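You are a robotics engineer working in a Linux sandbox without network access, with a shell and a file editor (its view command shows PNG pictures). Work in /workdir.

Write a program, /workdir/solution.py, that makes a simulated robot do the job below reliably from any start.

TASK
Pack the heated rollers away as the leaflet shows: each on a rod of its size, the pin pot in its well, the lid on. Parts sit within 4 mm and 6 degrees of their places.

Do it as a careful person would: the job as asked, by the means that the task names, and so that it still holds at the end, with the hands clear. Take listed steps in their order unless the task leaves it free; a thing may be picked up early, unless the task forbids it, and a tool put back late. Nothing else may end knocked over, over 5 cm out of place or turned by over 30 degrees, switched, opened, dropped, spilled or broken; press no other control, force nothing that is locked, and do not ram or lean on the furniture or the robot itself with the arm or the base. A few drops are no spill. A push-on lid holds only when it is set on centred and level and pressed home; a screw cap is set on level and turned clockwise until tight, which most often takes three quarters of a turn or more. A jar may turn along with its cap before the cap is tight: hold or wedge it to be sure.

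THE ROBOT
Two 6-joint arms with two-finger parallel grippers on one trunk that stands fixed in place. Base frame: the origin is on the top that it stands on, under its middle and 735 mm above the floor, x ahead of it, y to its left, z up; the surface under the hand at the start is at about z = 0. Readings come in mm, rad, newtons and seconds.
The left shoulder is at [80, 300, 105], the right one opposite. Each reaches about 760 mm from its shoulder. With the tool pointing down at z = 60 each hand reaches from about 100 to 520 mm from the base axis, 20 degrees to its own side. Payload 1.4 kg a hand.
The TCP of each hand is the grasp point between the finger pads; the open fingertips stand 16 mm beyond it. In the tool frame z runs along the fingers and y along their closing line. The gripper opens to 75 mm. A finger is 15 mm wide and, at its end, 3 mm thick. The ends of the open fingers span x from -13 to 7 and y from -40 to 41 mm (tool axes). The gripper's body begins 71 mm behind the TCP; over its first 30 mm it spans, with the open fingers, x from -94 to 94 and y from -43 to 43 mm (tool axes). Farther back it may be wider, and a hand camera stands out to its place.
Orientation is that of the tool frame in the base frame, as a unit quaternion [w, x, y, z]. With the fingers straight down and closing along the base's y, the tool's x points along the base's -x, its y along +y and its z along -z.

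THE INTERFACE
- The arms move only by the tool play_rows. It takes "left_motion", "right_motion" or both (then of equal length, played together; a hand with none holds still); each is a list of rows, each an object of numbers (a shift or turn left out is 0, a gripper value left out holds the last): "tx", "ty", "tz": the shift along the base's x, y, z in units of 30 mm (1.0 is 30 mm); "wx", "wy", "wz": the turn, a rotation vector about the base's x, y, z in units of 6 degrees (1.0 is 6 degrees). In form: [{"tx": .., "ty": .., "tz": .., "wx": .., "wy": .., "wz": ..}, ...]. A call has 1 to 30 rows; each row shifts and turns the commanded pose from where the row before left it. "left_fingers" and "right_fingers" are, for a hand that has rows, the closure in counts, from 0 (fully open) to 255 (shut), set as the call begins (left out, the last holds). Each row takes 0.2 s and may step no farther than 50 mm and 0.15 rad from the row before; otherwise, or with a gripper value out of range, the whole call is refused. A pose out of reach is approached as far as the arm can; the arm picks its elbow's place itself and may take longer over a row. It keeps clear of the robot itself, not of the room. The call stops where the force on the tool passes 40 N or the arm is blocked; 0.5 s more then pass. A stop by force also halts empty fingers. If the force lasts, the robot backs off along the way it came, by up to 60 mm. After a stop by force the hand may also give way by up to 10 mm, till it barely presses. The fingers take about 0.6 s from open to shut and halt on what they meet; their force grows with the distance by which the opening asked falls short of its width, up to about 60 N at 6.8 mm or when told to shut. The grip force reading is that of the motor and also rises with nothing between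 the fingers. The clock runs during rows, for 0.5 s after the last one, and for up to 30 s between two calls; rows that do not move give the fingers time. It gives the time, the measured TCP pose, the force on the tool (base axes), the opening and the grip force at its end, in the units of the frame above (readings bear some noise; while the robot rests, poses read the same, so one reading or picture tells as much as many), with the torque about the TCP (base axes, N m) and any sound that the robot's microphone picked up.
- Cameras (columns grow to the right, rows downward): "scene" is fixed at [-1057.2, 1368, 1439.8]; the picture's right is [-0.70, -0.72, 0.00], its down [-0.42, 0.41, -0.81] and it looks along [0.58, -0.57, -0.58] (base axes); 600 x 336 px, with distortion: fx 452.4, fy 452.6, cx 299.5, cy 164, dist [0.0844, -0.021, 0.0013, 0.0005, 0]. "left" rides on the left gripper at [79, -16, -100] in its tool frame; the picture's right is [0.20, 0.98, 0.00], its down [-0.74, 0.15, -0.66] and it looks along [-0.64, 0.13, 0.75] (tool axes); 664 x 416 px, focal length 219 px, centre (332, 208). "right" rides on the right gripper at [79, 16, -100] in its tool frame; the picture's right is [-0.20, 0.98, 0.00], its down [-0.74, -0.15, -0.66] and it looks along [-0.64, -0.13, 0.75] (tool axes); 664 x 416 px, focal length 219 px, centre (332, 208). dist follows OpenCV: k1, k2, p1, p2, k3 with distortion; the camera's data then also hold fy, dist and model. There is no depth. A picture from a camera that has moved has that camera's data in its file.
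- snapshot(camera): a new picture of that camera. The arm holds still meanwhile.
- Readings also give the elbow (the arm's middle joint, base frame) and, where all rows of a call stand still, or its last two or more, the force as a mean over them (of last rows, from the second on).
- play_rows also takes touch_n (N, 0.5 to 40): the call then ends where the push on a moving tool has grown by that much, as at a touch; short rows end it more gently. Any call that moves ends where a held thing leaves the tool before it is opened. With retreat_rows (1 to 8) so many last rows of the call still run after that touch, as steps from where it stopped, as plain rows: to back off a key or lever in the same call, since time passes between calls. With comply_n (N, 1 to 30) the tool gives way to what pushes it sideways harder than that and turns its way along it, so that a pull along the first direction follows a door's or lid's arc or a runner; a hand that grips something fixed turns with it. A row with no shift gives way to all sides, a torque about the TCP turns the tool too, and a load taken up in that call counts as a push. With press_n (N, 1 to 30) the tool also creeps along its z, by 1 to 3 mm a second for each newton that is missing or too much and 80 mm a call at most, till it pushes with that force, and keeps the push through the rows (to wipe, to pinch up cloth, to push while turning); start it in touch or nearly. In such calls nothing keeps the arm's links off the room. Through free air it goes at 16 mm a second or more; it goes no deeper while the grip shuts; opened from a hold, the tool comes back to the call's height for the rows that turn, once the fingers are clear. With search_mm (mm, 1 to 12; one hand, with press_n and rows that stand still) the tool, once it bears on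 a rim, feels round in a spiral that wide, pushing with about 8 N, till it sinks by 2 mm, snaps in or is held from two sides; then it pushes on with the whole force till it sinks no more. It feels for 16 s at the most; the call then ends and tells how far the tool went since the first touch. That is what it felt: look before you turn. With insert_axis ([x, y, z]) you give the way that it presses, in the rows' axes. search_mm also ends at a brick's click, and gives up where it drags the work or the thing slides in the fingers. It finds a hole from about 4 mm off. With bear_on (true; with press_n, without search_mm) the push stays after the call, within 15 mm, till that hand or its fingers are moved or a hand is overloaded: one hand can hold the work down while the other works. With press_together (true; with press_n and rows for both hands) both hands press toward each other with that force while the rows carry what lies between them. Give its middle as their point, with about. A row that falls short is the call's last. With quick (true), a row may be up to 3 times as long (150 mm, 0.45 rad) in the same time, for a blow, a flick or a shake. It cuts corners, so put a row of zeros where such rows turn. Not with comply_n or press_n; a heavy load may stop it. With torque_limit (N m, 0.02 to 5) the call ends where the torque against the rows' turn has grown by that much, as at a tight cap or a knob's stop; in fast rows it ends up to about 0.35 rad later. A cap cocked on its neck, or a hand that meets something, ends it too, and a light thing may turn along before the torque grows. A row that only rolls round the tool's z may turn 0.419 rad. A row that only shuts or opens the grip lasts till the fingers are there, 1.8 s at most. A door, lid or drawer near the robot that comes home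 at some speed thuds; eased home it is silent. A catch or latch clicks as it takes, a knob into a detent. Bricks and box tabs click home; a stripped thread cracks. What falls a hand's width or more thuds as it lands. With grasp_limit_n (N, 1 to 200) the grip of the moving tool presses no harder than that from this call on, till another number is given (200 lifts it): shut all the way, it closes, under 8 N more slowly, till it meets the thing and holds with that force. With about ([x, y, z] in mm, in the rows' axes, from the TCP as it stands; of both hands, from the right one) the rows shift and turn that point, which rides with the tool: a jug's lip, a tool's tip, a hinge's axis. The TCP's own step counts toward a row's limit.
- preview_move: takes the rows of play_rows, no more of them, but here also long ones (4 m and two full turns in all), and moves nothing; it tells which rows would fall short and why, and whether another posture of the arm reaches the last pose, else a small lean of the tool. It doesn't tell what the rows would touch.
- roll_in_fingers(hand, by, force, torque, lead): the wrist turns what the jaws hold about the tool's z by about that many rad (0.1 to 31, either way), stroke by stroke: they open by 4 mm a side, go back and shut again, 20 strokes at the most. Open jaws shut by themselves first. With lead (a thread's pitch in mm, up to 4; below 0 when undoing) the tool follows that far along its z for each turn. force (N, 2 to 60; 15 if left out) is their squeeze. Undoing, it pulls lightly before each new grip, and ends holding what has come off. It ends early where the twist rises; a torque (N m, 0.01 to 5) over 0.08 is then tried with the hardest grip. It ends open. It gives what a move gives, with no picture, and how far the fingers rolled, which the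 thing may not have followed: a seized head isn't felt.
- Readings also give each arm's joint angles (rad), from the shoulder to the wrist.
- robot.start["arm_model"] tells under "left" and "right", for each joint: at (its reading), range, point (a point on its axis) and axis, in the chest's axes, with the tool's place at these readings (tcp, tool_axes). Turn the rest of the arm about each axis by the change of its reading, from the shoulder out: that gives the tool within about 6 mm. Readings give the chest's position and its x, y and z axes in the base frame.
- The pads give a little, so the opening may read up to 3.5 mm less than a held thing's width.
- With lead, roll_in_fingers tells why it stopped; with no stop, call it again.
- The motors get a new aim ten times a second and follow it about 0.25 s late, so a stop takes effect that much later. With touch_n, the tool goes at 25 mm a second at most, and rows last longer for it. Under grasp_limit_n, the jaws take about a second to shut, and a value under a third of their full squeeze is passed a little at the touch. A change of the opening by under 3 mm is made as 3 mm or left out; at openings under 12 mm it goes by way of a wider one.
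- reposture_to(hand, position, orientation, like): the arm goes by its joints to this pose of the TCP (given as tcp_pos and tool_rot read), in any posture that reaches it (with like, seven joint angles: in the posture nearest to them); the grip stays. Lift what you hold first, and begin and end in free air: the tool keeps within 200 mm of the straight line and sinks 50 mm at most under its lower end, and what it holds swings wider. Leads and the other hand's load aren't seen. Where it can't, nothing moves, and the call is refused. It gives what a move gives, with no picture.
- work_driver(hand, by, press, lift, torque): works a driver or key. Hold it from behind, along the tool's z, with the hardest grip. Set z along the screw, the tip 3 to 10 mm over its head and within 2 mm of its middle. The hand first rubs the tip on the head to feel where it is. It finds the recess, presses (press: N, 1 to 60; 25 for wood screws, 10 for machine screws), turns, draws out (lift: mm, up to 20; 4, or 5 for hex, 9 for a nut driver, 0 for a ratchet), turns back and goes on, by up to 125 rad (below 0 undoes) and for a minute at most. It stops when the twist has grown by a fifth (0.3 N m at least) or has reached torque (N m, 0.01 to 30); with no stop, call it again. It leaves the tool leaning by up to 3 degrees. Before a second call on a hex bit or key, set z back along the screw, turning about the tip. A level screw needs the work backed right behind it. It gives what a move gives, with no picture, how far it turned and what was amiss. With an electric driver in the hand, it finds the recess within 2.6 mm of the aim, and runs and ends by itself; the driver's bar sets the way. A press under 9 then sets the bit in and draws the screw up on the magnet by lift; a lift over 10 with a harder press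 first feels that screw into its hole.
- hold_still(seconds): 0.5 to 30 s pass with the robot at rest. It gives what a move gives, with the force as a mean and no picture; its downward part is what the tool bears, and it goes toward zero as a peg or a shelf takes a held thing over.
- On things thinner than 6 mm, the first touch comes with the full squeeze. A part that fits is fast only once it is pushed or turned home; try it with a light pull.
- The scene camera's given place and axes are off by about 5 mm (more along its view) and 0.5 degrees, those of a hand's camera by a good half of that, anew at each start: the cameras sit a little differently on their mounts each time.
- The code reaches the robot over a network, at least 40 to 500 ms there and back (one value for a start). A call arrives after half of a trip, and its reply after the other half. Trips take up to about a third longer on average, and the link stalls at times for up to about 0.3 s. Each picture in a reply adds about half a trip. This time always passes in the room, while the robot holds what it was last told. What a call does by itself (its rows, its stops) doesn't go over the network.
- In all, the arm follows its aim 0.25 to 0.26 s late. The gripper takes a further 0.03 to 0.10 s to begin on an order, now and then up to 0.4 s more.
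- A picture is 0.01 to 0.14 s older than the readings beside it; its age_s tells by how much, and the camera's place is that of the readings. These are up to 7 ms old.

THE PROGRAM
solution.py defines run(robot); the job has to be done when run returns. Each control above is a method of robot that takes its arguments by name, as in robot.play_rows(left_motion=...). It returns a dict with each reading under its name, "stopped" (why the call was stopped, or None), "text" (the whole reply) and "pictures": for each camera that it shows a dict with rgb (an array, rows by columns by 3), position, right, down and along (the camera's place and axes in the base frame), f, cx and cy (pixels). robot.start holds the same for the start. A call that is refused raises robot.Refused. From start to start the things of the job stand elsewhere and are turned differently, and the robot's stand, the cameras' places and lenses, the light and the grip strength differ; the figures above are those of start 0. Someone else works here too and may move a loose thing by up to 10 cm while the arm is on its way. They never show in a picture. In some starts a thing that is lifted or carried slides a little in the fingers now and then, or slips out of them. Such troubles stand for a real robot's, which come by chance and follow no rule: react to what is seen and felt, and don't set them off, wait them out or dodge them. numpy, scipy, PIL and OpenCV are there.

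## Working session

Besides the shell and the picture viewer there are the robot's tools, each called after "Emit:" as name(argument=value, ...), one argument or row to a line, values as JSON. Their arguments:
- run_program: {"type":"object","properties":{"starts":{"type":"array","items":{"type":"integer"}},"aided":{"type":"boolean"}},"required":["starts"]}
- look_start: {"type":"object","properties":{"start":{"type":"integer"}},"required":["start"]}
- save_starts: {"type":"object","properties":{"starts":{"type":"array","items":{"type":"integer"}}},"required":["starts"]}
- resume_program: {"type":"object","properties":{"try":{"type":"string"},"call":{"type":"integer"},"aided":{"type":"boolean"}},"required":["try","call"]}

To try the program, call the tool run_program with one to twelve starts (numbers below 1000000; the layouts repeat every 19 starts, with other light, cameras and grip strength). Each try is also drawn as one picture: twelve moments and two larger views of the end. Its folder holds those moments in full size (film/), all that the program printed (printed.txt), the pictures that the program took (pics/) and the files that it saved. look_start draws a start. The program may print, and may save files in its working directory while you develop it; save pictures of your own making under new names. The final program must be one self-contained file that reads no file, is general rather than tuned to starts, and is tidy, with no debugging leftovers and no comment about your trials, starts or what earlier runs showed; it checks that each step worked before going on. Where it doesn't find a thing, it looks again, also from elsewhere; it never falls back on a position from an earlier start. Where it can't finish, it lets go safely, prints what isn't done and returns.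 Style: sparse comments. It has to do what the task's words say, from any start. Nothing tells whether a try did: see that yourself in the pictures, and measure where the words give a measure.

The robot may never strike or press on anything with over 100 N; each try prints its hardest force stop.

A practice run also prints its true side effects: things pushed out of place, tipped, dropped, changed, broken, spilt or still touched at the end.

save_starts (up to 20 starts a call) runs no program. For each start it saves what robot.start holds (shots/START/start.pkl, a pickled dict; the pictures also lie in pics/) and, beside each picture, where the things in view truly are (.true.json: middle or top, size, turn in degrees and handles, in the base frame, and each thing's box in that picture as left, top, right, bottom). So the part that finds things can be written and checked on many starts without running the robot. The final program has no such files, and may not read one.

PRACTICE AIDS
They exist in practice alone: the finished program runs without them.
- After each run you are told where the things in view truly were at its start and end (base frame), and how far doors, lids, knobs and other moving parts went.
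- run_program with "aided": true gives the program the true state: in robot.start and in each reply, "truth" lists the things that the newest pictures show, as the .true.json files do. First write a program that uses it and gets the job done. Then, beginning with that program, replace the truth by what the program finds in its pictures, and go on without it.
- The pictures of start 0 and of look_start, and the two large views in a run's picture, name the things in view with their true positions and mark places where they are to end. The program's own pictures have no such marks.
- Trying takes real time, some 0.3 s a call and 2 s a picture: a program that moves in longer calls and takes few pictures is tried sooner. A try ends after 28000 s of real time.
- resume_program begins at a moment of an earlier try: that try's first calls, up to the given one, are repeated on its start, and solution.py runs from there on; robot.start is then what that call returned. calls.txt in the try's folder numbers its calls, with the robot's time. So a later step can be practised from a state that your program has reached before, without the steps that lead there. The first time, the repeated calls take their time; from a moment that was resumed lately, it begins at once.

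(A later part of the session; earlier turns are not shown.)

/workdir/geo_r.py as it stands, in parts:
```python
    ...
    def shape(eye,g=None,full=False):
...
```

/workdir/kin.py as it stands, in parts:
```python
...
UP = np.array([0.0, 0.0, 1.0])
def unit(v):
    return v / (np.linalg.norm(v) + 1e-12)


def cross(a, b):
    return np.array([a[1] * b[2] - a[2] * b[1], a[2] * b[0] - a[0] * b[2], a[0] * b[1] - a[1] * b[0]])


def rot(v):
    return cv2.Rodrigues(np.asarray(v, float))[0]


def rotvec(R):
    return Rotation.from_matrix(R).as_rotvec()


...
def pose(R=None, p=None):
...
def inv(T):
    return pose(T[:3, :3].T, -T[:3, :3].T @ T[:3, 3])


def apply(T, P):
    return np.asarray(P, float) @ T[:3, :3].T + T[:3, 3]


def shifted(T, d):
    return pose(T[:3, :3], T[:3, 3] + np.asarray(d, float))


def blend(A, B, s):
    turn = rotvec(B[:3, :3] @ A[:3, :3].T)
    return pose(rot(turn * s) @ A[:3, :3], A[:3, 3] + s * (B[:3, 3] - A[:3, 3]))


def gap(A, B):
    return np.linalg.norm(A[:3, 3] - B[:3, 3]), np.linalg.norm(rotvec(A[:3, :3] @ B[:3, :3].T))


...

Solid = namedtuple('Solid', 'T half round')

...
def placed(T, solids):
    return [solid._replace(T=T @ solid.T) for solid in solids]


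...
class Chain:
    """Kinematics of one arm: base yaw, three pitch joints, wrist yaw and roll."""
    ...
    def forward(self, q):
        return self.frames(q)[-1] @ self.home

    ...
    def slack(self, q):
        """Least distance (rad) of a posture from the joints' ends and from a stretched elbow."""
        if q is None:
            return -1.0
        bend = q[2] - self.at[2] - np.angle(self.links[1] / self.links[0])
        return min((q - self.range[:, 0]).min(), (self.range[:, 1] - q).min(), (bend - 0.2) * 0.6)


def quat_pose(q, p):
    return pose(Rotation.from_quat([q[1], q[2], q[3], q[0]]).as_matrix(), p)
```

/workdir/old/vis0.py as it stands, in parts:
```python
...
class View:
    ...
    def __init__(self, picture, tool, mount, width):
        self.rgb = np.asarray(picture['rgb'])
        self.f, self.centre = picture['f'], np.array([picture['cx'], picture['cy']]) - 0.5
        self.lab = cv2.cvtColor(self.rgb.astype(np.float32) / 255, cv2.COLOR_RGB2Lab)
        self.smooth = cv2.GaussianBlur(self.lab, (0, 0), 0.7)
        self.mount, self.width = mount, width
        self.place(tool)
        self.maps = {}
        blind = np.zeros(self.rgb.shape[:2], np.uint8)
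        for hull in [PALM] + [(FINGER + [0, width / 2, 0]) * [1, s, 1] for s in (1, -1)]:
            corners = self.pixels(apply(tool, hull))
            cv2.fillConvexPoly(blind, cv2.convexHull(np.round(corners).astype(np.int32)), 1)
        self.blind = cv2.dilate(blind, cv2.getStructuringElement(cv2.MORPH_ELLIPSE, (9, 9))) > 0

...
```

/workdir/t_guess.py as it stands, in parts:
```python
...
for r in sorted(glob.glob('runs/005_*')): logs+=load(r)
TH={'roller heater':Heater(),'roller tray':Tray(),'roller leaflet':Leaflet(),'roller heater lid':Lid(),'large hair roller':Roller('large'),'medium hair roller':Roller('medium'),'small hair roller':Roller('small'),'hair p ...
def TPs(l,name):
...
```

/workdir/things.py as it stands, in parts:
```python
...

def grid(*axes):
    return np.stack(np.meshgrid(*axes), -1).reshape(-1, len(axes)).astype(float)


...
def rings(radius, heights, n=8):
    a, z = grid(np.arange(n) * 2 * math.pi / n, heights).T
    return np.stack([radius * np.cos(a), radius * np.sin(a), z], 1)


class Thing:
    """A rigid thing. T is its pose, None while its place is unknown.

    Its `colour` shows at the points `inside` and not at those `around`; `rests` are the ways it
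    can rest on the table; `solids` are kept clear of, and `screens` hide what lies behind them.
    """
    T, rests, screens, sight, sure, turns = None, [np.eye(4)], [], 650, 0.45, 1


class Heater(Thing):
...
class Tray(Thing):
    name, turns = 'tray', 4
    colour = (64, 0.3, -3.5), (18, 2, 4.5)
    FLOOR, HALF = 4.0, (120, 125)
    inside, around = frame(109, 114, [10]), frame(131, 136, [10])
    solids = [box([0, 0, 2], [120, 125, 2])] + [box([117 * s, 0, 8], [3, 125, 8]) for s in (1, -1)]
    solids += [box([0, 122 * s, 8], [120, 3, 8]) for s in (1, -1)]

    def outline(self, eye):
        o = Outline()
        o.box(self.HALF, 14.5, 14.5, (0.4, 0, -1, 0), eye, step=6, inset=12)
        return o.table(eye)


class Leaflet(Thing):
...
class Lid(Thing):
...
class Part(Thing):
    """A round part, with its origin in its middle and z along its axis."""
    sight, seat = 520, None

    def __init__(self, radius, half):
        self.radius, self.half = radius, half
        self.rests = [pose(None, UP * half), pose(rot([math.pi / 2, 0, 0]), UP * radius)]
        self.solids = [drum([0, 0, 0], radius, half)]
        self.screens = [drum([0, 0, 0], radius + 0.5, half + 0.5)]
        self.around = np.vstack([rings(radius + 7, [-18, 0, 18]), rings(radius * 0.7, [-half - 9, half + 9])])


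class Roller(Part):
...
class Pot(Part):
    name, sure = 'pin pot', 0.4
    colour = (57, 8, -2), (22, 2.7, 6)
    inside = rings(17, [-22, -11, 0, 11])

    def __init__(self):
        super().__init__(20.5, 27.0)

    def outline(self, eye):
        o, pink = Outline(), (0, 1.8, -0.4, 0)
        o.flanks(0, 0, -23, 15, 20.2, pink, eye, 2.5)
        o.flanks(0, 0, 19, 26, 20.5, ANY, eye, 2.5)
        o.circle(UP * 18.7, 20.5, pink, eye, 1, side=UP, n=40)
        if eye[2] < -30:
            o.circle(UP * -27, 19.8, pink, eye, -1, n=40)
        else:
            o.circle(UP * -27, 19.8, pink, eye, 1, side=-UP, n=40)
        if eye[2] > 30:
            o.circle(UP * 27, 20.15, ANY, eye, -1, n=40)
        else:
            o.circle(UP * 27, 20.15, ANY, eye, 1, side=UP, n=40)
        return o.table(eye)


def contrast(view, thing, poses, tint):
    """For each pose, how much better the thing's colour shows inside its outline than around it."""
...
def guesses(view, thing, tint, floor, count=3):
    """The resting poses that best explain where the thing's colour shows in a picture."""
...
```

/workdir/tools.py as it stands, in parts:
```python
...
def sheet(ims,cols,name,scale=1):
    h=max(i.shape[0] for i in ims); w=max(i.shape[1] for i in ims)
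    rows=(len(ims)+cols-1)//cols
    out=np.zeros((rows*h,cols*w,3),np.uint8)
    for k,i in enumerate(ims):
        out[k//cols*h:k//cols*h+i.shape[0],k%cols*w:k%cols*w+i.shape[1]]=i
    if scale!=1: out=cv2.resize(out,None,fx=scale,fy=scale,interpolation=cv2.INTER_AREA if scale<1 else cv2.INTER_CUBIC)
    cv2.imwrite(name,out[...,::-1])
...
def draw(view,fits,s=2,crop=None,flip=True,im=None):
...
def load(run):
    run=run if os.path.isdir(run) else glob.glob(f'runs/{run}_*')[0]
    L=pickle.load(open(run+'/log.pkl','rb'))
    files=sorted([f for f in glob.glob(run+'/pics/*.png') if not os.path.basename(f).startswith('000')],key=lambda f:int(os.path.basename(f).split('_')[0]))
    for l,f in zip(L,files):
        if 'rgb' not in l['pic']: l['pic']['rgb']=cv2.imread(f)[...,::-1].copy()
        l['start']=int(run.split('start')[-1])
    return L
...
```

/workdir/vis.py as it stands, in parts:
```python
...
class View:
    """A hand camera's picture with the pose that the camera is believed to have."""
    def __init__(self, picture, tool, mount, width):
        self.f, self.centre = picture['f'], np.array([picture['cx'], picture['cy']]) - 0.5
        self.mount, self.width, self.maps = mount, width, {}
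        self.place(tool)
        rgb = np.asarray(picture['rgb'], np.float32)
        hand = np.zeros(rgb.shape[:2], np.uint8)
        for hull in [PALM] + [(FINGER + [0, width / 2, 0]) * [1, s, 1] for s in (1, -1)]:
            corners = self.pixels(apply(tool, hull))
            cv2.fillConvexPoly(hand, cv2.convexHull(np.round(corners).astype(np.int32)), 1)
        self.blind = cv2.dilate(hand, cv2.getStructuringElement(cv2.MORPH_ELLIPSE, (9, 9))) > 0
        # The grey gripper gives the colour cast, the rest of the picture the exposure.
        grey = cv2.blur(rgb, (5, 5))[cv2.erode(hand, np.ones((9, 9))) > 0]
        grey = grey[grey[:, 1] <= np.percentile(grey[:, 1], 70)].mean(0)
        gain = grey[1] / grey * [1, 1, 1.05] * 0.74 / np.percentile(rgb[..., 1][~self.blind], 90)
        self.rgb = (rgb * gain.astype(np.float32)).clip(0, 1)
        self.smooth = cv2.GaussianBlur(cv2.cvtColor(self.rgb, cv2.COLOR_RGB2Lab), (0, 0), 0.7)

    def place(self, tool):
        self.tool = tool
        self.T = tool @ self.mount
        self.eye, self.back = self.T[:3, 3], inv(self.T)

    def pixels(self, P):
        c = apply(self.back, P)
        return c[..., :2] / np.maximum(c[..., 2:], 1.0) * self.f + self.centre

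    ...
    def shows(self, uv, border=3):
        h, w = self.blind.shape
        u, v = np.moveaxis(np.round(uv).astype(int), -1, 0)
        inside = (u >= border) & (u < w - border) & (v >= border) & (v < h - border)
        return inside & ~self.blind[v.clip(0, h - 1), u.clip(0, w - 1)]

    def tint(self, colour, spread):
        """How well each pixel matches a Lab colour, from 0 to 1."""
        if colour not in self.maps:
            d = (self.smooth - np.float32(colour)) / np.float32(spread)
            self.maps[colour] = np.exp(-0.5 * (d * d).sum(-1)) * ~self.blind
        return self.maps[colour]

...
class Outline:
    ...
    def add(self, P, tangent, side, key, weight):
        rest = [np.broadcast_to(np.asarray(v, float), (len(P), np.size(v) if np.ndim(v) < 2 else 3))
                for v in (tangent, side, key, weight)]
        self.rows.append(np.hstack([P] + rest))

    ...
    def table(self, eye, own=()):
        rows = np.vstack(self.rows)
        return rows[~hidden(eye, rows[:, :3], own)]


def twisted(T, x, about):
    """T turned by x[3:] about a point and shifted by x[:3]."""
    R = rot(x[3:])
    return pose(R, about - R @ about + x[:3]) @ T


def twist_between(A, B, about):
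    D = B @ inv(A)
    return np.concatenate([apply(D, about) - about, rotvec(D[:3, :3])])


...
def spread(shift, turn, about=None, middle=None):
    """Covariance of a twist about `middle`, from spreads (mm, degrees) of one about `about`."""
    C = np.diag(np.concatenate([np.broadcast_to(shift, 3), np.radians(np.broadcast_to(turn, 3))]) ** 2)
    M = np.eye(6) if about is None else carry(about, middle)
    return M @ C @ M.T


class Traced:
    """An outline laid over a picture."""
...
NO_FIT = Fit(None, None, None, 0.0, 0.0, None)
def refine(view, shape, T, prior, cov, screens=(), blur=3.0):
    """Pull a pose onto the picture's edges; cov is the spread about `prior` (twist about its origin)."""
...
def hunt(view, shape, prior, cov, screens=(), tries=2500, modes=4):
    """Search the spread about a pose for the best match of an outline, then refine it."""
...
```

```bash
cd /workdir; cat > arm.py <<'E'
from things import *
#--

# ---------------------------------------------------------------- the arms


class Setback(Exception):
    """A step did not work out; the job goes on from how things now stand."""


def camera_pose(picture):
    u, _, vt = np.linalg.svd(np.array([picture['right'], picture['down'], picture['along']]).T)
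    return pose(u @ vt, picture['position'])


class Arm:
    """One arm. Poses and joint angles given to it and taken from it are true ones, not readings."""
    LAG = np.array([3.0, 3.5, 3.5, 10.0, 11.0, 11.0]) / 1000
    OFFSET = np.radians([1.2, 1.2, 1.5, 2.5, 2.5, 2.5])
    PLAY = np.radians([0.2, 0.2, 0.25, 0.35, 0.35, 0.35])
    MOUNT = np.full(3, 1.5)

    def __init__(self, robot, side):
        start = robot.start
        self.robot, self.side, self.sign = robot, side, 1 if side == 'left' else -1
        self.chain = Chain(start['arm_model'][side], pose(np.array(start['chest axes']).T, start['chest position']))
        # The joints' lasting offsets, their passing play, and the camera's shift on its mount.
        self.error = np.zeros(15)
        self.read(start)
        self.bracket = inv(self.chain.forward(self.q)) @ camera_pose(start['pictures'][side])
        self.aim, self.sag, self.trend = self.chain.forward(self.q), np.zeros(6), np.zeros(6)
        self.load, self.held, self.last_look = None, None, self.q

    def read(self, reply):
        self.reply, self.width = reply, reply[self.side + '_width']
        self.q = self.chain.solve(quat_pose(reply[self.side + '_tool_rot'], reply[self.side + '_tcp_pos']))
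        if self.q is None:
            self.q = np.array(reply[self.side + '_joint angles'])[Chain.LIVE]

    @property
    def bias(self):
        return self.error[:6] + self.error[6:12]

    @property
    def joints(self):
        return self.q + self.bias

    @property
    def tool(self):
        return self.chain.forward(self.joints)

    @property
    def mount(self):
        return shifted(self.bracket, self.error[12:])

    @property
    def grasp(self):
        """The tool's pose in the frame of what it holds."""
        return inv(self.mount @ self.held)

    def solve(self, T, slack=0.03):
        q = self.chain.solve(T)
        return q if q is not None and self.chain.slack(q - self.bias) >= slack else None

    def slopes(self, about):
        """The camera's twist about a point per unit of each error."""
        frames, J = self.chain.frames(self.joints), np.zeros((6, 15))
        for k, (T, point, axis) in enumerate(zip(frames, self.chain.point, self.chain.axis)):
            axis = T[:3, :3] @ axis
            J[:, k] = J[:, k + 6] = np.concatenate([cross(axis, about - apply(T, point)), axis])
        J[:3, 12:] = (frames[-1] @ self.chain.home)[:3, :3]
        return J

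    def view(self, picture=None):
        picture = picture or self.robot.snapshot(camera=self.side)['pictures'][self.side]
        q = self.chain.solve(camera_pose(picture) @ inv(self.bracket))
        self.q = self.q if q is None else q
        return View(picture, self.tool, self.mount, self.width)

    def play(self, aims, **options):
        """Play a list of commanded poses; True unless it was cut short."""
        for k in range(0, len(aims), 30):
            rows = []
            for T in aims[k:k + 30]:
                shift = (T[:3, 3] - self.aim[:3, 3]) / 30
                turn = np.degrees(rotvec(T[:3, :3] @ self.aim[:3, :3].T)) / 6
                rows.append(dict(zip(('tx', 'ty', 'tz', 'wx', 'wy', 'wz'), map(float, [*shift, *turn]))))
                self.aim = T
            self.read(self.robot.play_rows(**{self.side + '_motion': rows}, **options))
            if self.reply['stopped'] or 'out of reach' in self.reply['text']:
                self.aim, self.trend = self.chain.forward(self.q), np.zeros(6)
                return False
        return True

    def follow(self, path, step=32.0, free=True, **options):
        """Go through a list of postures, aiming ahead of each joint by what its friction holds back."""
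        aims, q = [], self.q
        for goal in path:
            goal = goal - self.bias
            fine = [self.chain.forward(q + (goal - q) * s) for s in np.linspace(0, 1, 7)]
            shift, turn = np.max([gap(a, b) for a, b in zip(fine, fine[1:])], axis=0) * 6
            n = math.ceil(max(shift / step, turn / 0.095, 1))
            self.trend = np.where(np.abs(goal - q) > 0.0015, np.sign(goal - q), self.trend)
            lead = self.sag + self.LAG * self.trend
            aims += [self.chain.forward(q + (goal - q) * (k + 1) / n + lead) for k in range(n)]
            q = goal
        while gap(aims[0], self.aim)[0] > 45 or gap(aims[0], self.aim)[1] > 0.14:
            aims.insert(0, blend(self.aim, aims[0], 0.5))
        done = self.play(aims + aims[-1:], **options)
        if done and free:
            self.sag = (self.sag + 0.6 * (q - self.q).clip(-0.01, 0.01)).clip(-0.04, 0.04)
        return done

    def line(self, T, **options):
        """Go straight to a pose."""
        here = self.tool
        n = math.ceil(max(gap(here, T)[0] / 20, 1))
        path = [self.solve(blend(here, T, (k + 1) / n), -0.02) for k in range(n)]
        if any(q is None for q in path):
            raise Setback(f'the {self.side} arm does not reach that far')
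        return self.follow(path, **options)

    def reach(self, T, within=1.2, **options):
        """Go straight to a pose in free air, and take up what is left of the way."""
        for _ in range(3):
            if not self.line(T, **options):
                return False
            if gap(self.tool, T)[0] < within:
                break
        return True

    def grip(self, width, force=200):
        counts = int(round(255 * (1 - min(width, 75) / 75)))
        self.play([self.aim] * (8 if width == 0 else 3), grasp_limit_n=force, **{self.side + '_fingers': counts})
E
cat > chart.py <<'E'
from arm import *
#--

# ---------------------------------------------------------------- keeping track


def level(T):
    """The pose that has the same place and heading as T, standing level on the table."""
    return pose(rot(UP * math.atan2(T[1, 0] - T[0, 1], T[0, 0] + T[1, 1])), T[:3, 3] * [1, 1, 0])


def steered(T, axis, about=None):
    """T turned the least way that brings its z axis along `axis`."""
    z = T[:3, 2]
    turn = unit(cross(z, axis)) * math.atan2(np.linalg.norm(cross(z, axis)), z @ axis)
    return twisted(T, np.concatenate([np.zeros(3), turn]), T[:3, 3] if about is None else about)


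def top_end(T):
    """The end of a round part's axis that points up."""
    return T[:3, 2] * (1 if T[2, 2] >= 0 else -1)


class Chart:
    """Where the things are and how far the arms are from their readings, in one Kalman filter."""

    def __init__(self, arms):
        self.arms = arms
        self.heater, self.tray, self.leaflet, self.lid = Heater(), Tray(), Leaflet(), Lid()
        self.parts = [Roller(size) for size in Roller.SIZES for _ in range(2)] + [Pot()]
        self.things = [self.heater, self.tray, self.leaflet, self.lid] + self.parts
        self.slot, self.lost, self.fits = {}, set(self.things), {}
        for k, arm in enumerate(arms):
            self.slot[arm] = np.arange(15) + 15 * k
        for k, thing in enumerate(self.things):
            self.slot[thing] = np.arange(6) + 15 * len(arms) + 6 * k
        own = np.concatenate([Arm.OFFSET, Arm.PLAY, Arm.MOUNT]) ** 2
        self.P = np.diag(np.concatenate([own] * len(arms) + [np.ones(6 * len(self.things))]))

    def known(self):
        return [thing for thing in self.things if thing.T is not None]

    def loose(self):
        held = [arm.load for arm in self.arms]
        return [thing for thing in self.things if thing.seat is None and thing not in held]

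    def floor(self, xy):
        """Height of what a part would rest on."""
        z = np.zeros(np.shape(xy)[:-1])
        for thing, half, top in ((self.tray, Tray.HALF, Tray.FLOOR), (self.heater, (115, 64), Heater.PLATE)):
            if thing.T is not None:
                local = (xy - thing.T[:2, 3]) @ thing.T[:2, :2]
                z = np.where((np.abs(local) < half).all(-1), top, z)
        return z

    def resting(self, thing, T):
        """The nearest pose in which a thing rests properly."""
        if not isinstance(thing, Part):
            return level(T)
        z = T[:3, 2]
        standing = abs(z[2]) > 0.7
        T = steered(T, UP * np.sign(z[2]) if standing else unit(z * [1, 1, 0]))
        T[2, 3] = self.floor(T[:2, 3]) + (thing.half if standing else thing.radius)
        return T

    def put(self, thing, T, shift, turn, rise=0.5, tilt=0.4):
        """Start a thing's estimate afresh, with these spreads."""
        slot = self.slot[thing]
        thing.T = T
        self.P[slot, :] = self.P[:, slot] = 0
        self.P[np.ix_(slot, slot)] = spread([shift, shift, rise], [tilt, tilt, turn])
        self.lost.discard(thing)
        self.follow_suit()

    def follow_suit(self):
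        for arm in self.arms:
            if arm.load:
                arm.load.T = arm.tool @ arm.mount @ arm.held
        for thing in self.things:
            if thing.seat is not None:
                thing.T = self.heater.T @ thing.seat

    def doubt(self, arm, thing, noise):
        """How the filter's state bears on where a thing shows in an arm's picture, and the spread of that."""
        H = np.zeros((6, len(self.P)))
        H[:, self.slot[arm]], H[:, self.slot[thing]] = -arm.slopes(thing.T[:3, 3]), np.eye(6)
        return H, H @ self.P @ H.T + spread(0.3 * noise, 0.15 * noise)

    def screens(self, but):
        return [s for thing in self.known() if thing is not but and thing not in self.lost
                for s in placed(thing.T, thing.screens)]

    def absorb(self, arm, view, thing, start, noise):
        """Fit a thing from a good first guess and update the filter with it, if it fits as expected."""
        H, C = self.doubt(arm, thing, noise)
        fit = refine(view, thing.outline, start, thing.T, C, self.screens(thing), blur=1.3)
        if fit.score < thing.sure or fit.mass < thing.least:
            return False
        x = twist_between(thing.T, fit.T, thing.T[:3, 3])
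        if x @ np.linalg.solve(C, x) > 40:
            return False
        K = self.P @ H.T @ np.linalg.inv(C)
        self.P -= K @ (C - np.linalg.inv(np.linalg.inv(C) + fit.info)) @ K.T
        self.P = (self.P + self.P.T) / 2
        change = K @ x
        for other in self.arms:
            other.error += change[self.slot[other]]
        for other in self.known():
            other.T = twisted(other.T, change[self.slot[other]], other.T[:3, 3])
        self.follow_suit()
        view.place(arm.tool, arm.mount)
        self.fits[thing] = fit
        self.lost.discard(thing)
        return True

    def adopt(self, arm, view, thing, fit, noise):
        """Take a thing to be where a fit found it."""
        before = thing.T, self.P.copy(), set(self.lost)
        self.put(thing, self.resting(thing, fit.T), 40, 30)
        if self.absorb(arm, view, thing, fit.T, noise) and self.fits[thing].score > 0.88 * fit.score:
            return True
        if isinstance(thing, Part) and fit.score > 0.6 and -4 < fit.T[2, 3] - thing.T[2, 3] < 30:
            self.put(thing, fit.T, 40, 30, 15, 25)
            return self.absorb(arm, view, thing, fit.T, noise)
        thing.T, self.P, self.lost = before
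        self.fits.pop(thing, None)
        self.follow_suit()
        return False

    def tint(self, view, thing):
        """Where a thing's colour shows; the other known things are left out."""
        tint = view.tint(*thing.colour).copy()
        for other in self.known():
            if other is not thing and other not in self.lost:
                covers = other.solids if other is self.lid and thing.pinkish else other.screens
                if isinstance(other, Part) or isinstance(thing, Part) and other is not self.heater:
                    for solid in placed(other.T, covers):
                        tint[view.covered(solid)] = np.nan
        return tint

    def seek(self, arm, view, thing, noise):
        """Search a whole picture for a thing."""
        tint, screens, best = self.tint(view, thing), self.screens(thing), NO_FIT
        floor = self.floor if isinstance(thing, Part) else lambda xy: 0.0
        for _, T in guesses(view, thing, tint, floor)[:4]:
            ray = T[:3, 3] - view.eye
            cov = spread(0.04 * np.ptp(thing.around, axis=0).max(), [3, 3, 5 if thing.turns > 1 else 8])
            cov[:3, :3] += np.outer(ray, ray) * 0.06 ** 2
            for k in range(thing.turns):
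                prior = T @ pose(rot(UP * math.pi * k / (1 + (thing is self.tray))))
                fit = hunt(view, thing.outline, prior, cov, screens, tries=1500, modes=3)
                if (fit.score > max(best.score, thing.sure + 0.05) and fit.traced.share > 0.5
                        and contrast(view, thing, fit.T[None], tint)[0] > 0.15):
                    best = fit
        return best.T is not None and self.adopt(arm, view, thing, best, noise)

    def track(self, arm, view, thing, wanted):
        """Find a known thing where it was, or near there, or anywhere in the picture."""
        screens, noise = self.screens(thing), 1 if wanted else 4
        share = Traced(view, thing.outline, thing.T, screens).share
        if not wanted and (share < 0.45 or np.linalg.norm(thing.T[:3, 3] - view.eye) > thing.sight):
            return
        slot = np.ix_(self.slot[thing], self.slot[thing])
        self.P[slot] += spread([0.7, 0.7, 0], [0, 0, 0.3]) * (1 if wanted else 0.1)
        _, C = self.doubt(arm, thing, noise)
        fit = hunt(view, thing.outline, thing.T, C, screens, tries=500, modes=2)
        if fit.score < thing.sure + 0.15:
            wide = hunt(view, thing.outline, thing.T, C + spread([9, 9, 0], [0, 0, 5]), screens)
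            if wide.score > fit.score + 0.1 and wide.mass > thing.least and self.adopt(arm, view, thing, wide, noise):
                return
        if fit.T is not None and self.absorb(arm, view, thing, fit.T, noise):
            return
        if (wanted or share > 0.7) and not self.seek(arm, view, thing, noise):
            if wanted or contrast(view, thing, thing.T[None], self.tint(view, thing))[0] < 0.06:
                self.lost.add(thing)

    def feel(self, arm, view):
        """Measure how the held thing sits in the fingers."""
        thing = arm.load
        prior = view.T @ arm.held
        cov = spread(3, 6, view.tool[:3, 3], prior[:3, 3])
        fit = hunt(view, thing.outline, prior, cov, tries=1000, modes=3)
        if fit.score < thing.sure + 0.15:
            cov = spread(7, 25, view.tool[:3, 3], prior[:3, 3])
            fit = max(fit, hunt(view, thing.outline, prior, cov, tries=6000), key=lambda f: f.score)
        if fit.score >= thing.sure:
            arm.held, self.fits[thing] = view.back @ fit.T, fit
            self.follow_suit()

    def look(self, arm, *wanted, picture=None):
        """Take a picture and bring everything in it up to date; True if it shows all that is wanted."""
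        view = arm.view(picture)
        keep = math.exp(-np.abs(arm.q - arm.last_look).max() / 0.5) * 0.97
        arm.last_look, play = arm.q, self.slot[arm][6:12]
        self.P[play, :] *= keep
        self.P[:, play] *= keep
        self.P[play, play] += (1 - keep * keep) * Arm.PLAY ** 2
        arm.error[6:12] *= keep
        view.place(arm.tool, arm.mount)
        self.view, self.fits = view, {}
        self.follow_suit()
        if arm.load:
            self.feel(arm, view)
        for thing in sorted(self.loose(), key=lambda thing: thing in wanted):
            if thing not in self.lost:
                self.track(arm, view, thing, thing in wanted)
            else:
                self.seek(arm, view, thing, 1 if thing in wanted else 4)
        return all(thing in self.fits for thing in wanted)
E
python - <<'E'
s=open('vis.py').read()
s=s.replace("""        self.mount, self.width, self.maps = mount, width, {}
        self.place(tool)
""","""        self.maps = {}
        self.place(tool, mount)
""")
s=s.replace("""    def place(self, tool):
        self.tool = tool
        self.T = tool @ self.mount
""","""    def place(self, tool, mount):
        self.tool, self.T = tool, tool @ mount
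""")
s=s.replace('''    def tint(self, colour, spread):''','''    def covered(self, solid):
        """The pixels that a solid covers."""
        around = rings(1, [-1, 1], 12) if solid.round else grid([-1, 1], [-1, 1], [-1, 1])
        P = apply(solid.T, around * (solid.half + 1))
        mask = np.zeros(self.blind.shape, np.uint8)
        if apply(self.back, P)[:, 2].max() > 20:
            cv2.fillConvexPoly(mask, cv2.convexHull(self.pixels(P).clip(-3e4, 3e4).astype(np.int32)), 1)
        return mask > 0

    def tint(self, colour, spread):''')
s=s.replace("np.moveaxis(np.round(uv).astype(int), -1, 0)","np.moveaxis(np.round(uv).astype(int), -1, 0)")
open('vis.py','w').write(s)
t=open('things.py').read()
a=t.index("def grid(");b=t.index("class Thing:")
helpers=t[a:b];t=t[:a]+t[b:]
t=t.replace("    T, rests, screens, sight, sure, turns = None, [np.eye(4)], [], 650, 0.45, 1","    T, seat, rests, screens, pinkish = None, None, [np.eye(4)], [], False\n    sight, sure, least, turns = 650, 0.45, 30, 1")
t=t.replace("name, turns = 'tray', 4","name, turns = 'tray', 2").replace("sight, seat = 520, None","sight, least = 480, 18")
t=t.replace("name, sure = 'pin pot', 0.4","name, sure, pinkish = 'pin pot', 0.4, True")
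open('things.py','w').write(t)
k=open('kin.py').read()
k=k.replace("Solid = namedtuple(",helpers+"Solid = namedtuple(")
open('kin.py','w').write(k)
E
cat > t_chart.py <<'E'
from t_guess import *
from chart import *
import sys
class Rob: pass
NAME={'heater':'roller heater','tray':'roller tray','leaflet':'roller leaflet','lid':'roller heater lid','pin pot':'hair pin pot'}
def tname(th): return NAME.get(th.name) or th.name.replace(' ',' hair ')
def errs(ch,l):
    out=[]
    for th in ch.things:
        Ts=TPs(l,tname(th))
        if th in ch.fits and Ts:
            A=min(Ts,key=lambda A:np.linalg.norm(A[:3,3]-th.T[:3,3]))
            out.append('%s %.2f:%.0f'%(th.name[:3],ch.fits[th].score,np.linalg.norm(A[:3,3]-th.T[:3,3])))
    return ' '.join(out)+' LOST '+','.join(t.name[:3] for t in ch.things if t in ch.lost)
for s in map(int,sys.argv[1:]):
    r=Rob();r.start=start(s);arms=[Arm(r,'left'),Arm(r,'right')];ch=Chart(arms);A=dict(zip(('left','right'),arms));ims=[]
    for l in [l for l in logs if l['start']==s]:
        a=A[l['hand']];a.width=l['width'];t=time.time()
        ch.look(a,picture=l['pic'])
        print(s,l['hand'][0],l['tag'][:4],'%.1fs'%(time.time()-t),errs(ch,l))
        ims.append(draw(ch.view,ch.fits.values(),1))
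    print([np.r_[np.degrees(a.error[:6]),a.error[12:]].round(1) for a in arms])
    sheet(ims[:16],4,'v/a.png',.72)
E
python t_chart.py 0 3
```

```text
0 l surv 1.4s tra 0.52:404 lid 0.68:7 LOST hea,lea,lar,lar,med,med,sma,sma,pin
0 l surv 1.9s hea 0.88:4 tra 0.75:14 med 0.88:15 med 0.86:10 sma 0.76:6 pin 0.68:11 LOST lea,lar,lar,sma
0 l surv 1.1s hea 0.87:3 tra 0.60:13 lea 0.87:5 lar 0.85:7 lar 0.80:9 med 0.82:8 sma 0.80:6 sma 0.83:9 pin 0.61:9 LOST 
0 l heat 0.5s hea 0.86:3 lar 0.90:8 med 0.87:8 sma 0.75:6 sma 0.86:9 pin 0.71:9 LOST 
0 l heat 0.4s hea 0.84:4 tra 0.80:11 lea 0.93:3 med 0.83:7 sma 0.74:5 LOST 
0 l lid 0.1s lid 0.80:2 LOST 
0 l lid 0.4s lid 0.58:5 LOST 
0 r surv 0.7s hea 0.85:4 tra 0.77:11 lea 0.85:2 lar 0.75:4 lar 0.80:6 med 0.79:6 med 0.80:5 sma 0.75:5 sma 0.78:5 pin 0.60:5 LOST 
0 r surv 0.5s hea 0.88:3 lea 0.88:1 lar 0.78:2 med 0.77:3 med 0.74:2 sma 0.74:2 pin 0.55:3 LOST 
0 r surv 0.5s hea 0.84:3 lea 0.89:2 lar 0.76:1 med 0.80:2 sma 0.77:2 LOST 
0 r heat 0.3s hea 0.82:1 lid 0.51:4 LOST 
0 r tray 0.5s hea 0.82:2 lar 0.80:3 med 0.84:4 med 0.76:3 sma 0.76:4 LOST 
0 r tray 0.5s hea 0.81:2 lea 0.87:4 lar 0.68:4 med 0.71:5 med 0.77:4 sma 0.68:5 pin 0.60:5 LOST 
0 r tray 0.5s tra 0.79:3 lar 0.82:4 med 0.80:6 med 0.72:4 sma 0.69:4 sma 0.73:5 pin 0.63:5 LOST 
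[array([-0.6,  0.5, -0.7,  0.4, -0.3,  1.3, -1.1,  1.8,  0.7]), array([-0. ,  1. , -1.5,  0.5, -0.2, -0.7,  0.4,  0.1, -1.2])]
3 l surv 1.3s lid 0.75:8 LOST hea,tra,lea,lar,lar,med,med,sma,sma,pin
3 l surv 1.4s hea 0.83:2 med 0.85:29 pin 0.67:37 LOST tra,lea,lar,lar,med,sma,sma
3 l surv 1.2s hea 0.81:1 lar 0.78:12 lar 0.73:15 med 0.81:12 med 0.84:19 sma 0.76:15 pin 0.62:15 LOST tra,lea,sma
3 l heat 0.7s hea 0.83:2 lar 0.71:14 med 0.84:12 pin 0.67:15 LOST tra,lea,sma
3 l heat 1.0s tra 0.66:15 lar 0.86:9 med 0.86:9 sma 0.73:12 pin 0.64:11 LOST lea,sma
3 l lid 0.3s lid 0.80:12 LOST lea,sma
3 l lid 0.4s lid 0.64:13 LOST lea,sma
3 r surv 1.0s tra 0.82:8 lar 0.83:9 lar 0.82:9 med 0.85:7 med 0.86:12 sma 0.80:10 pin 0.55:10 LOST lea,sma
3 r surv 0.4s lar 0.81:8 med 0.82:10 sma 0.75:9 LOST lea,sma
3 r surv 1.1s hea 0.82:4 lea 0.80:9 lid 0.66:14 lar 0.84:7 med 0.74:6 sma 0.73:8 LOST sma
3 r heat 0.2s hea 0.81:4 lea 0.79:8 LOST sma
3 r tray 0.4s lea 0.77:7 lar 0.81:7 med 0.83:7 sma 0.74:7 LOST sma
3 r tray 0.7s lea 0.61:7 lar 0.79:7 med 0.84:5 med 0.81:7 sma 0.78:7 pin 0.65:6 LOST sma
3 r tray 0.8s tra 0.84:5 lid 0.48:13 lar 0.85:5 med 0.78:5 med 0.86:7 sma 0.73:7 sma 0.71:2 pin 0.66:6 LOST 
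[array([-0.5, -0.2, -0.5,  2.4, -0.1, -4.5,  0.8,  2.3,  0.3]), array([ 0.8, -0.1, -0.1, -0.6,  0.5,  1.9,  1. ,  0.3, -0.2])]
```

View /workdir/v/a.png

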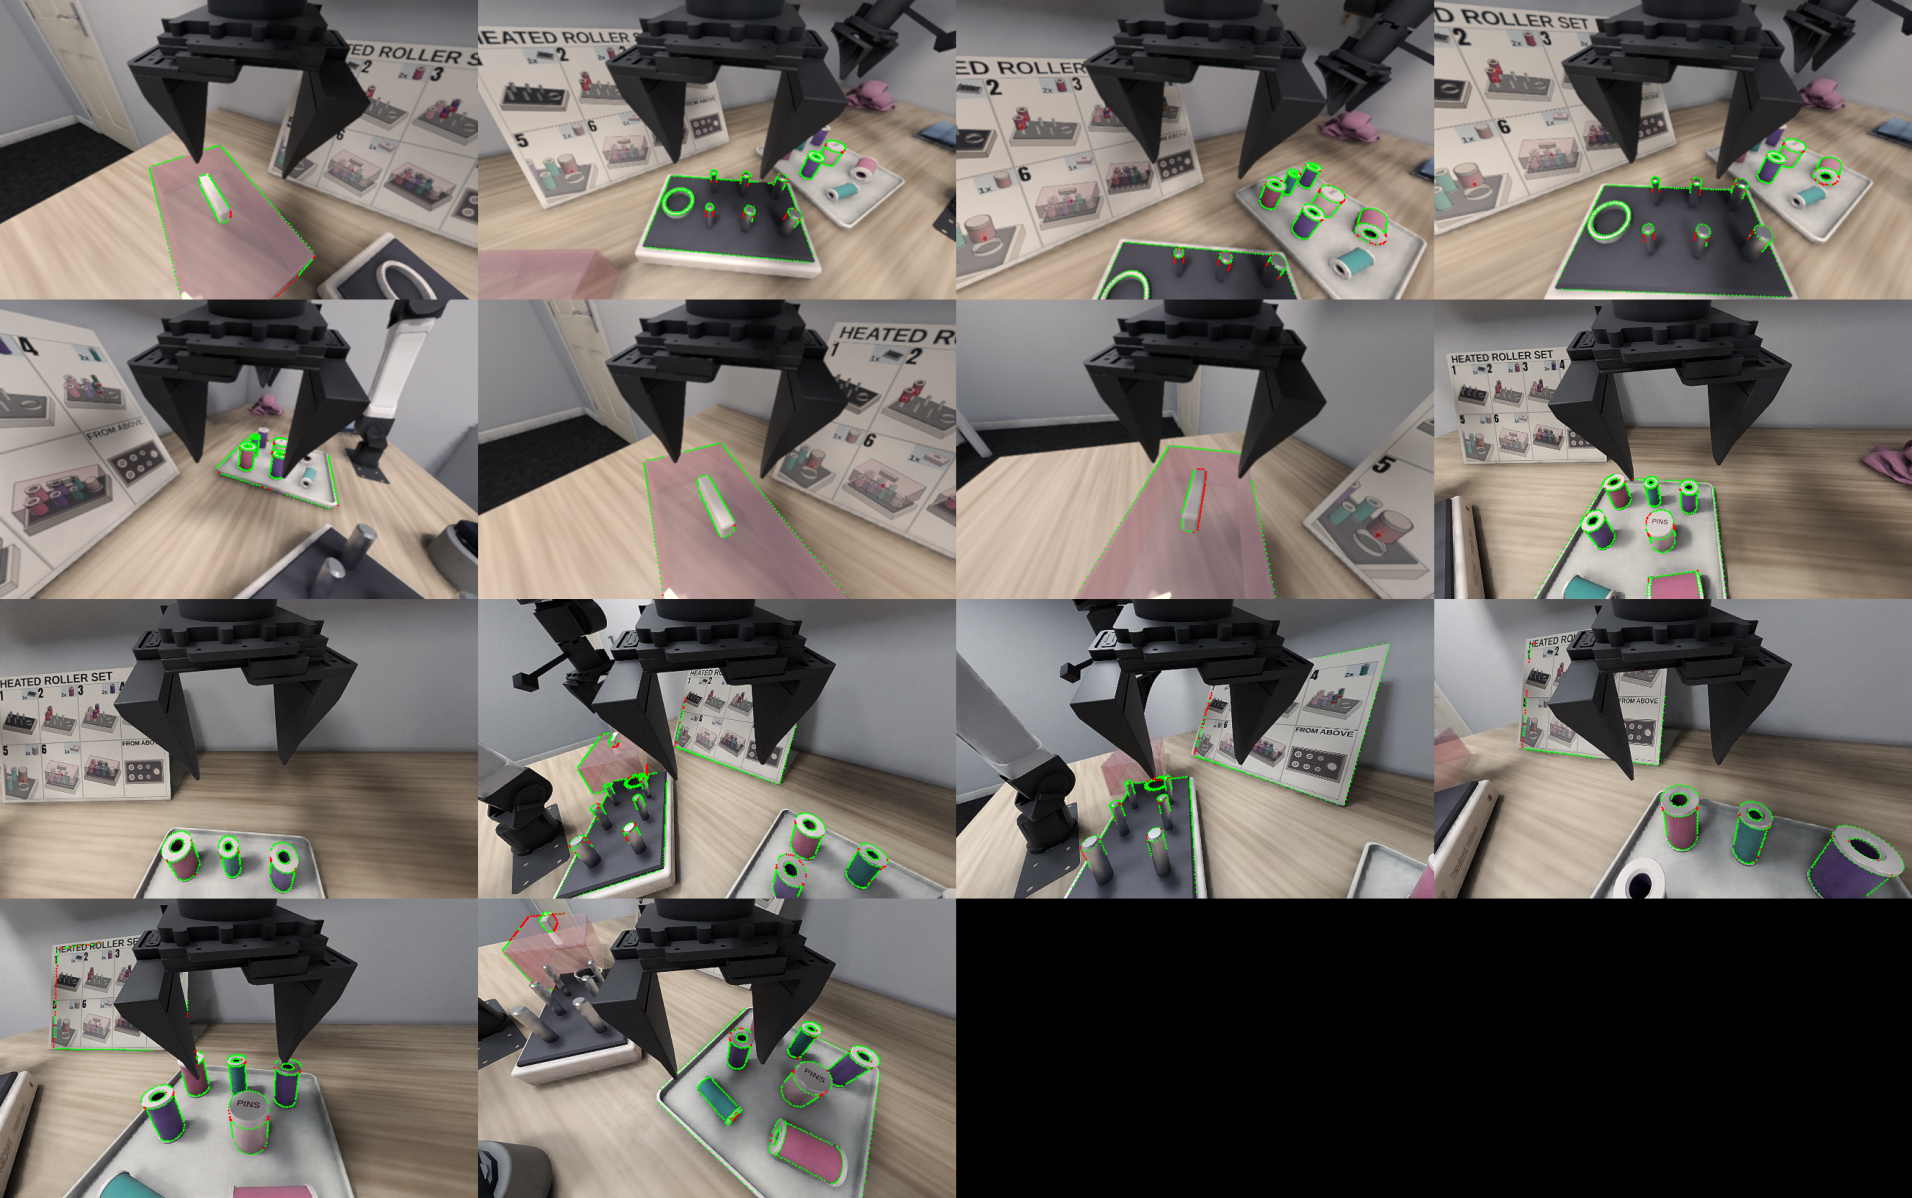

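```bash
cd /workdir; cp v/a.png v/b.png; python t_chart.py 1 2 4 5 7 9 10 11 13 16 17 | awk '{ if ($0 ~ /surv/) print }' | cut -c1-190
```

```text
1 l surv 2.1s tra 0.53:577 LOST hea,lea,lid,lar,lar,med,med,sma,sma,pin
1 l surv 1.9s med 0.92:27 sma 0.73:26 pin 0.75:24 LOST hea,tra,lea,lid,lar,lar,med,sma
1 l surv 1.7s lar 0.79:18 lar 0.76:16 med 0.86:16 med 0.87:21 sma 0.77:14 sma 0.78:21 pin 0.67:19 LOST hea,tra,lea,lid
1 r surv 0.7s hea 0.72:7 tra 0.71:6 lea 0.62:11 lar 0.73:6 med 0.75:4 med 0.75:7 sma 0.67:5 sma 0.73:5 pin 0.54:6 LOST 
1 r surv 0.6s lea 0.68:11 lar 0.75:5 med 0.69:4 med 0.74:8 sma 0.67:7 pin 0.42:6 LOST 
1 r surv 0.5s hea 0.80:8 lea 0.73:10 lar 0.76:5 med 0.75:3 med 0.78:5 sma 0.71:5 LOST 
2 l surv 1.8s lid 0.55:5 LOST hea,tra,lea,lar,lar,med,med,sma,sma,pin
2 l surv 1.9s hea 0.81:8 tra 0.72:14 sma 0.74:12 pin 0.60:15 LOST lea,lar,lar,med,med,sma
2 l surv 1.4s hea 0.80:9 tra 0.68:12 lar 0.80:13 lar 0.69:14 med 0.79:17 med 0.70:13 sma 0.71:11 sma 0.70:15 pin 0.54:15 LOST lea
2 r surv 0.9s hea 0.79:6 tra 0.79:11 lar 0.70:12 med 0.80:13 med 0.81:10 sma 0.77:10 pin 0.52:11 LOST lea
2 r surv 0.8s tra 0.84:10 lar 0.81:9 med 0.78:11 med 0.81:9 sma 0.74:10 pin 0.44:10 LOST lea
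2 r surv 0.9s hea 0.87:6 tra 0.81:13 lar 0.78:10 med 0.83:13 med 0.79:10 sma 0.66:11 sma 0.72:11 pin 0.57:12 LOST lea
5 l surv 1.2s hea 0.87:9 lea 0.54:670 lid 0.53:12 LOST tra,lar,lar,med,med,sma,sma,pin
5 l surv 1.1s hea 0.84:15 tra 0.75:16 med 0.82:13 sma 0.74:15 pin 0.62:13 LOST lar,lar,med,sma
5 l surv 1.3s hea 0.81:15 tra 0.72:16 lar 0.79:13 med 0.75:14 med 0.81:14 sma 0.72:15 sma 0.80:13 pin 0.54:14 LOST lar
5 r surv 0.8s hea 0.77:15 tra 0.80:10 lar 0.79:9 lar 0.78:5 med 0.77:7 med 0.79:6 sma 0.76:8 sma 0.77:7 pin 0.59:6 LOST 
5 r surv 0.7s hea 0.79:15 tra 0.83:9 lar 0.79:9 med 0.76:7 med 0.80:7 sma 0.75:8 pin 0.46:6 LOST 
5 r surv 0.7s hea 0.81:15 lid 0.52:22 lar 0.80:11 med 0.82:7 sma 0.78:10 pin 0.62:7 LOST 
7 l surv 1.3s tra 0.61:509 LOST hea,lea,lid,lar,lar,med,med,sma,sma,pin
7 l surv 1.9s hea 0.85:5 tra 0.65:7 med 0.80:6 sma 0.69:4 LOST lea,lid,lar,lar,med,sma,pin
7 l surv 1.3s hea 0.84:3 tra 0.67:4 lar 0.86:6 med 0.81:6 med 0.85:7 sma 0.69:1 sma 0.73:6 pin 0.69:3 LOST lea,lid,lar
7 r surv 1.2s hea 0.87:6 tra 0.82:10 lar 0.81:11 lar 0.80:11 med 0.84:11 med 0.85:13 sma 0.74:10 sma 0.81:11 pin 0.57:11 LOST lea
7 r surv 0.8s hea 0.84:7 lea 0.89:12 lar 0.82:10 med 0.76:10 med 0.89:12 sma 0.74:11 pin 0.66:11 LOST 
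7 r surv 0.5s hea 0.89:4 lea 0.90:8 lid 0.65:5 lar 0.84:9 LOST 
9 l surv 1.2s lid 0.63:10 LOST hea,tra,lea,lar,lar,med,med,sma,sma,pin
9 l surv 1.1s hea 0.79:7 tra 0.69:10 lid 0.57:15 med 0.79:3 LOST lea,lar,lar,med,sma,sma,pin
9 l surv 1.3s hea 0.85:10 tra 0.68:11 lar 0.82:5 med 0.77:4 med 0.73:2 sma 0.81:4 pin 0.60:6 LOST lea,lar,sma
9 r surv 1.0s hea 0.86:8 tra 0.85:13 lar 0.80:9 lar 0.81:8 med 0.81:7 med 0.81:12 sma 0.81:11 sma 0.78:6 pin 0.61:9 LOST 
9 r surv 0.5s lea 0.81:17 lar 0.82:12 med 0.74:10 med 0.83:14 sma 0.79:14 pin 0.62:12 LOST 
9 r surv 0.4s hea 0.85:9 lar 0.82:12 med 0.80:11 LOST 
10 l surv 1.6s lea 0.58:488 lid 0.81:3 LOST hea,tra,lar,lar,med,med,sma,sma,pin
10 l surv 1.9s hea 0.88:12 tra 0.71:25 med 0.85:30 med 0.87:22 sma 0.80:26 sma 0.75:21 pin 0.65:27 LOST lar,lar
10 l surv 0.8s tra 0.70:22 lar 0.83:20 med 0.82:19 sma 0.82:22 sma 0.76:18 pin 0.59:22 LOST lar
10 r surv 0.9s hea 0.77:10 tra 0.82:12 lar 0.83:9 lar 0.83:9 med 0.85:9 med 0.80:9 sma 0.79:9 sma 0.78:9 pin 0.52:10 LOST 
10 r surv 0.4s lar 0.78:9 med 0.82:9 sma 0.74:9 LOST 
10 r surv 0.6s hea 0.87:9 lid 0.65:14 lar 0.83:6 med 0.73:6 sma 0.76:6 LOST 
11 l surv 1.4s tra 0.63:453 lid 0.64:21 LOST hea,lea,lar,lar,med,med,sma,sma,pin
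11 l surv 1.3s hea 0.87:8 lid 0.49:7 med 0.83:13 sma 0.73:9 LOST lea,lar,lar,med,sma,pin
11 l surv 1.1s hea 0.89:11 tra 0.55:434 lea 0.69:195 lar 0.89:11 med 0.87:11 sma 0.76:12 sma 0.82:14 pin 0.71:13 LOST lar,med
11 r surv 1.0s hea 0.86:8 lea 0.54:193 lar 0.82:5 lar 0.78:8 med 0.82:6 med 0.82:6 sma 0.76:8 sma 0.81:6 pin 0.58:7 LOST 
11 r surv 0.6s lea 0.53:191 lar 0.82:4 med 0.75:4 med 0.84:4 sma 0.78:4 pin 0.68:4 LOST 
11 r surv 0.5s hea 0.82:7 lea 0.49:190 lid 0.76:11 lar 0.82:6 LOST 
13 l surv 1.4s  LOST hea,tra,lea,lid,lar,lar,med,med,sma,sma,pin
13 l surv 1.2s hea 0.77:12 tra 0.66:26 lid 0.77:15 med 0.73:25 LOST lea,lar,lar,med,sma,sma,pin
13 l surv 1.1s hea 0.81:7 tra 0.67:14 lar 0.83:10 sma 0.75:12 LOST lea,lar,med,sma,pin
13 r surv 1.2s hea 0.84:6 tra 0.84:8 lar 0.82:3 lar 0.80:6 med 0.81:4 med 0.78:4 sma 0.79:4 pin 0.66:4 LOST lea,sma
13 r surv 0.7s hea 0.87:7 lea 0.89:4 lar 0.82:6 med 0.83:6 med 0.83:6 sma 0.80:7 pin 0.70:6 LOST sma
13 r surv 0.4s hea 0.88:11 lea 0.90:10 lid 0.58:9 lar 0.85:10 LOST sma
16 l surv 1.3s hea 0.84:7 lid 0.64:11 LOST tra,lea,lar,lar,med,med,sma,sma,pin
16 l surv 1.4s hea 0.81:2 tra 0.73:4 lar 0.82:3 lar 0.75:1 sma 0.71:1 pin 0.64:2 LOST lea,med,med,sma
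16 l surv 1.1s hea 0.81:3 tra 0.77:4 lea 0.68:443 lar 0.79:5 lar 0.71:3 med 0.81:6 med 0.79:4 sma 0.73:2 sma 0.75:5 pin 0.61:4 LOST 
16 r surv 0.6s hea 0.78:4 tra 0.79:6 lar 0.76:7 lar 0.73:8 med 0.73:9 med 0.76:7 sma 0.73:6 pin 0.56:8 LOST 
16 r surv 0.5s tra 0.81:6 lar 0.74:7 med 0.75:8 med 0.72:6 sma 0.67:8 pin 0.47:8 LOST 
16 r surv 0.7s hea 0.82:5 tra 0.80:7 lar 0.78:7 med 0.81:9 med 0.77:6 sma 0.67:6 sma 0.69:9 pin 0.54:8 LOST 
17 l surv 1.1s tra 0.73:466 lea 0.65:551 lid 0.83:23 LOST hea,lar,lar,med,med,sma,sma,pin
17 l surv 1.1s hea 0.89:11 med 0.82:7 sma 0.81:11 LOST lar,lar,med,sma,pin
17 l surv 1.4s hea 0.88:7 tra 0.72:7 lar 0.90:2 med 0.85:5 med 0.90:3 sma 0.77:4 sma 0.88:2 pin 0.71:5 LOST lar
17 r surv 0.9s hea 0.85:2 tra 0.88:3 lar 0.76:2 lar 0.75:3 med 0.78:5 med 0.75:3 sma 0.72:4 sma 0.75:2 pin 0.54:2 LOST 
17 r surv 0.5s lar 0.80:2 med 0.72:4 med 0.79:4 sma 0.70:3 pin 0.62:3 LOST 
17 r surv 0.4s hea 0.83:3 lid 0.58:7 lar 0.79:3 med 0.71:5 LOST 
```

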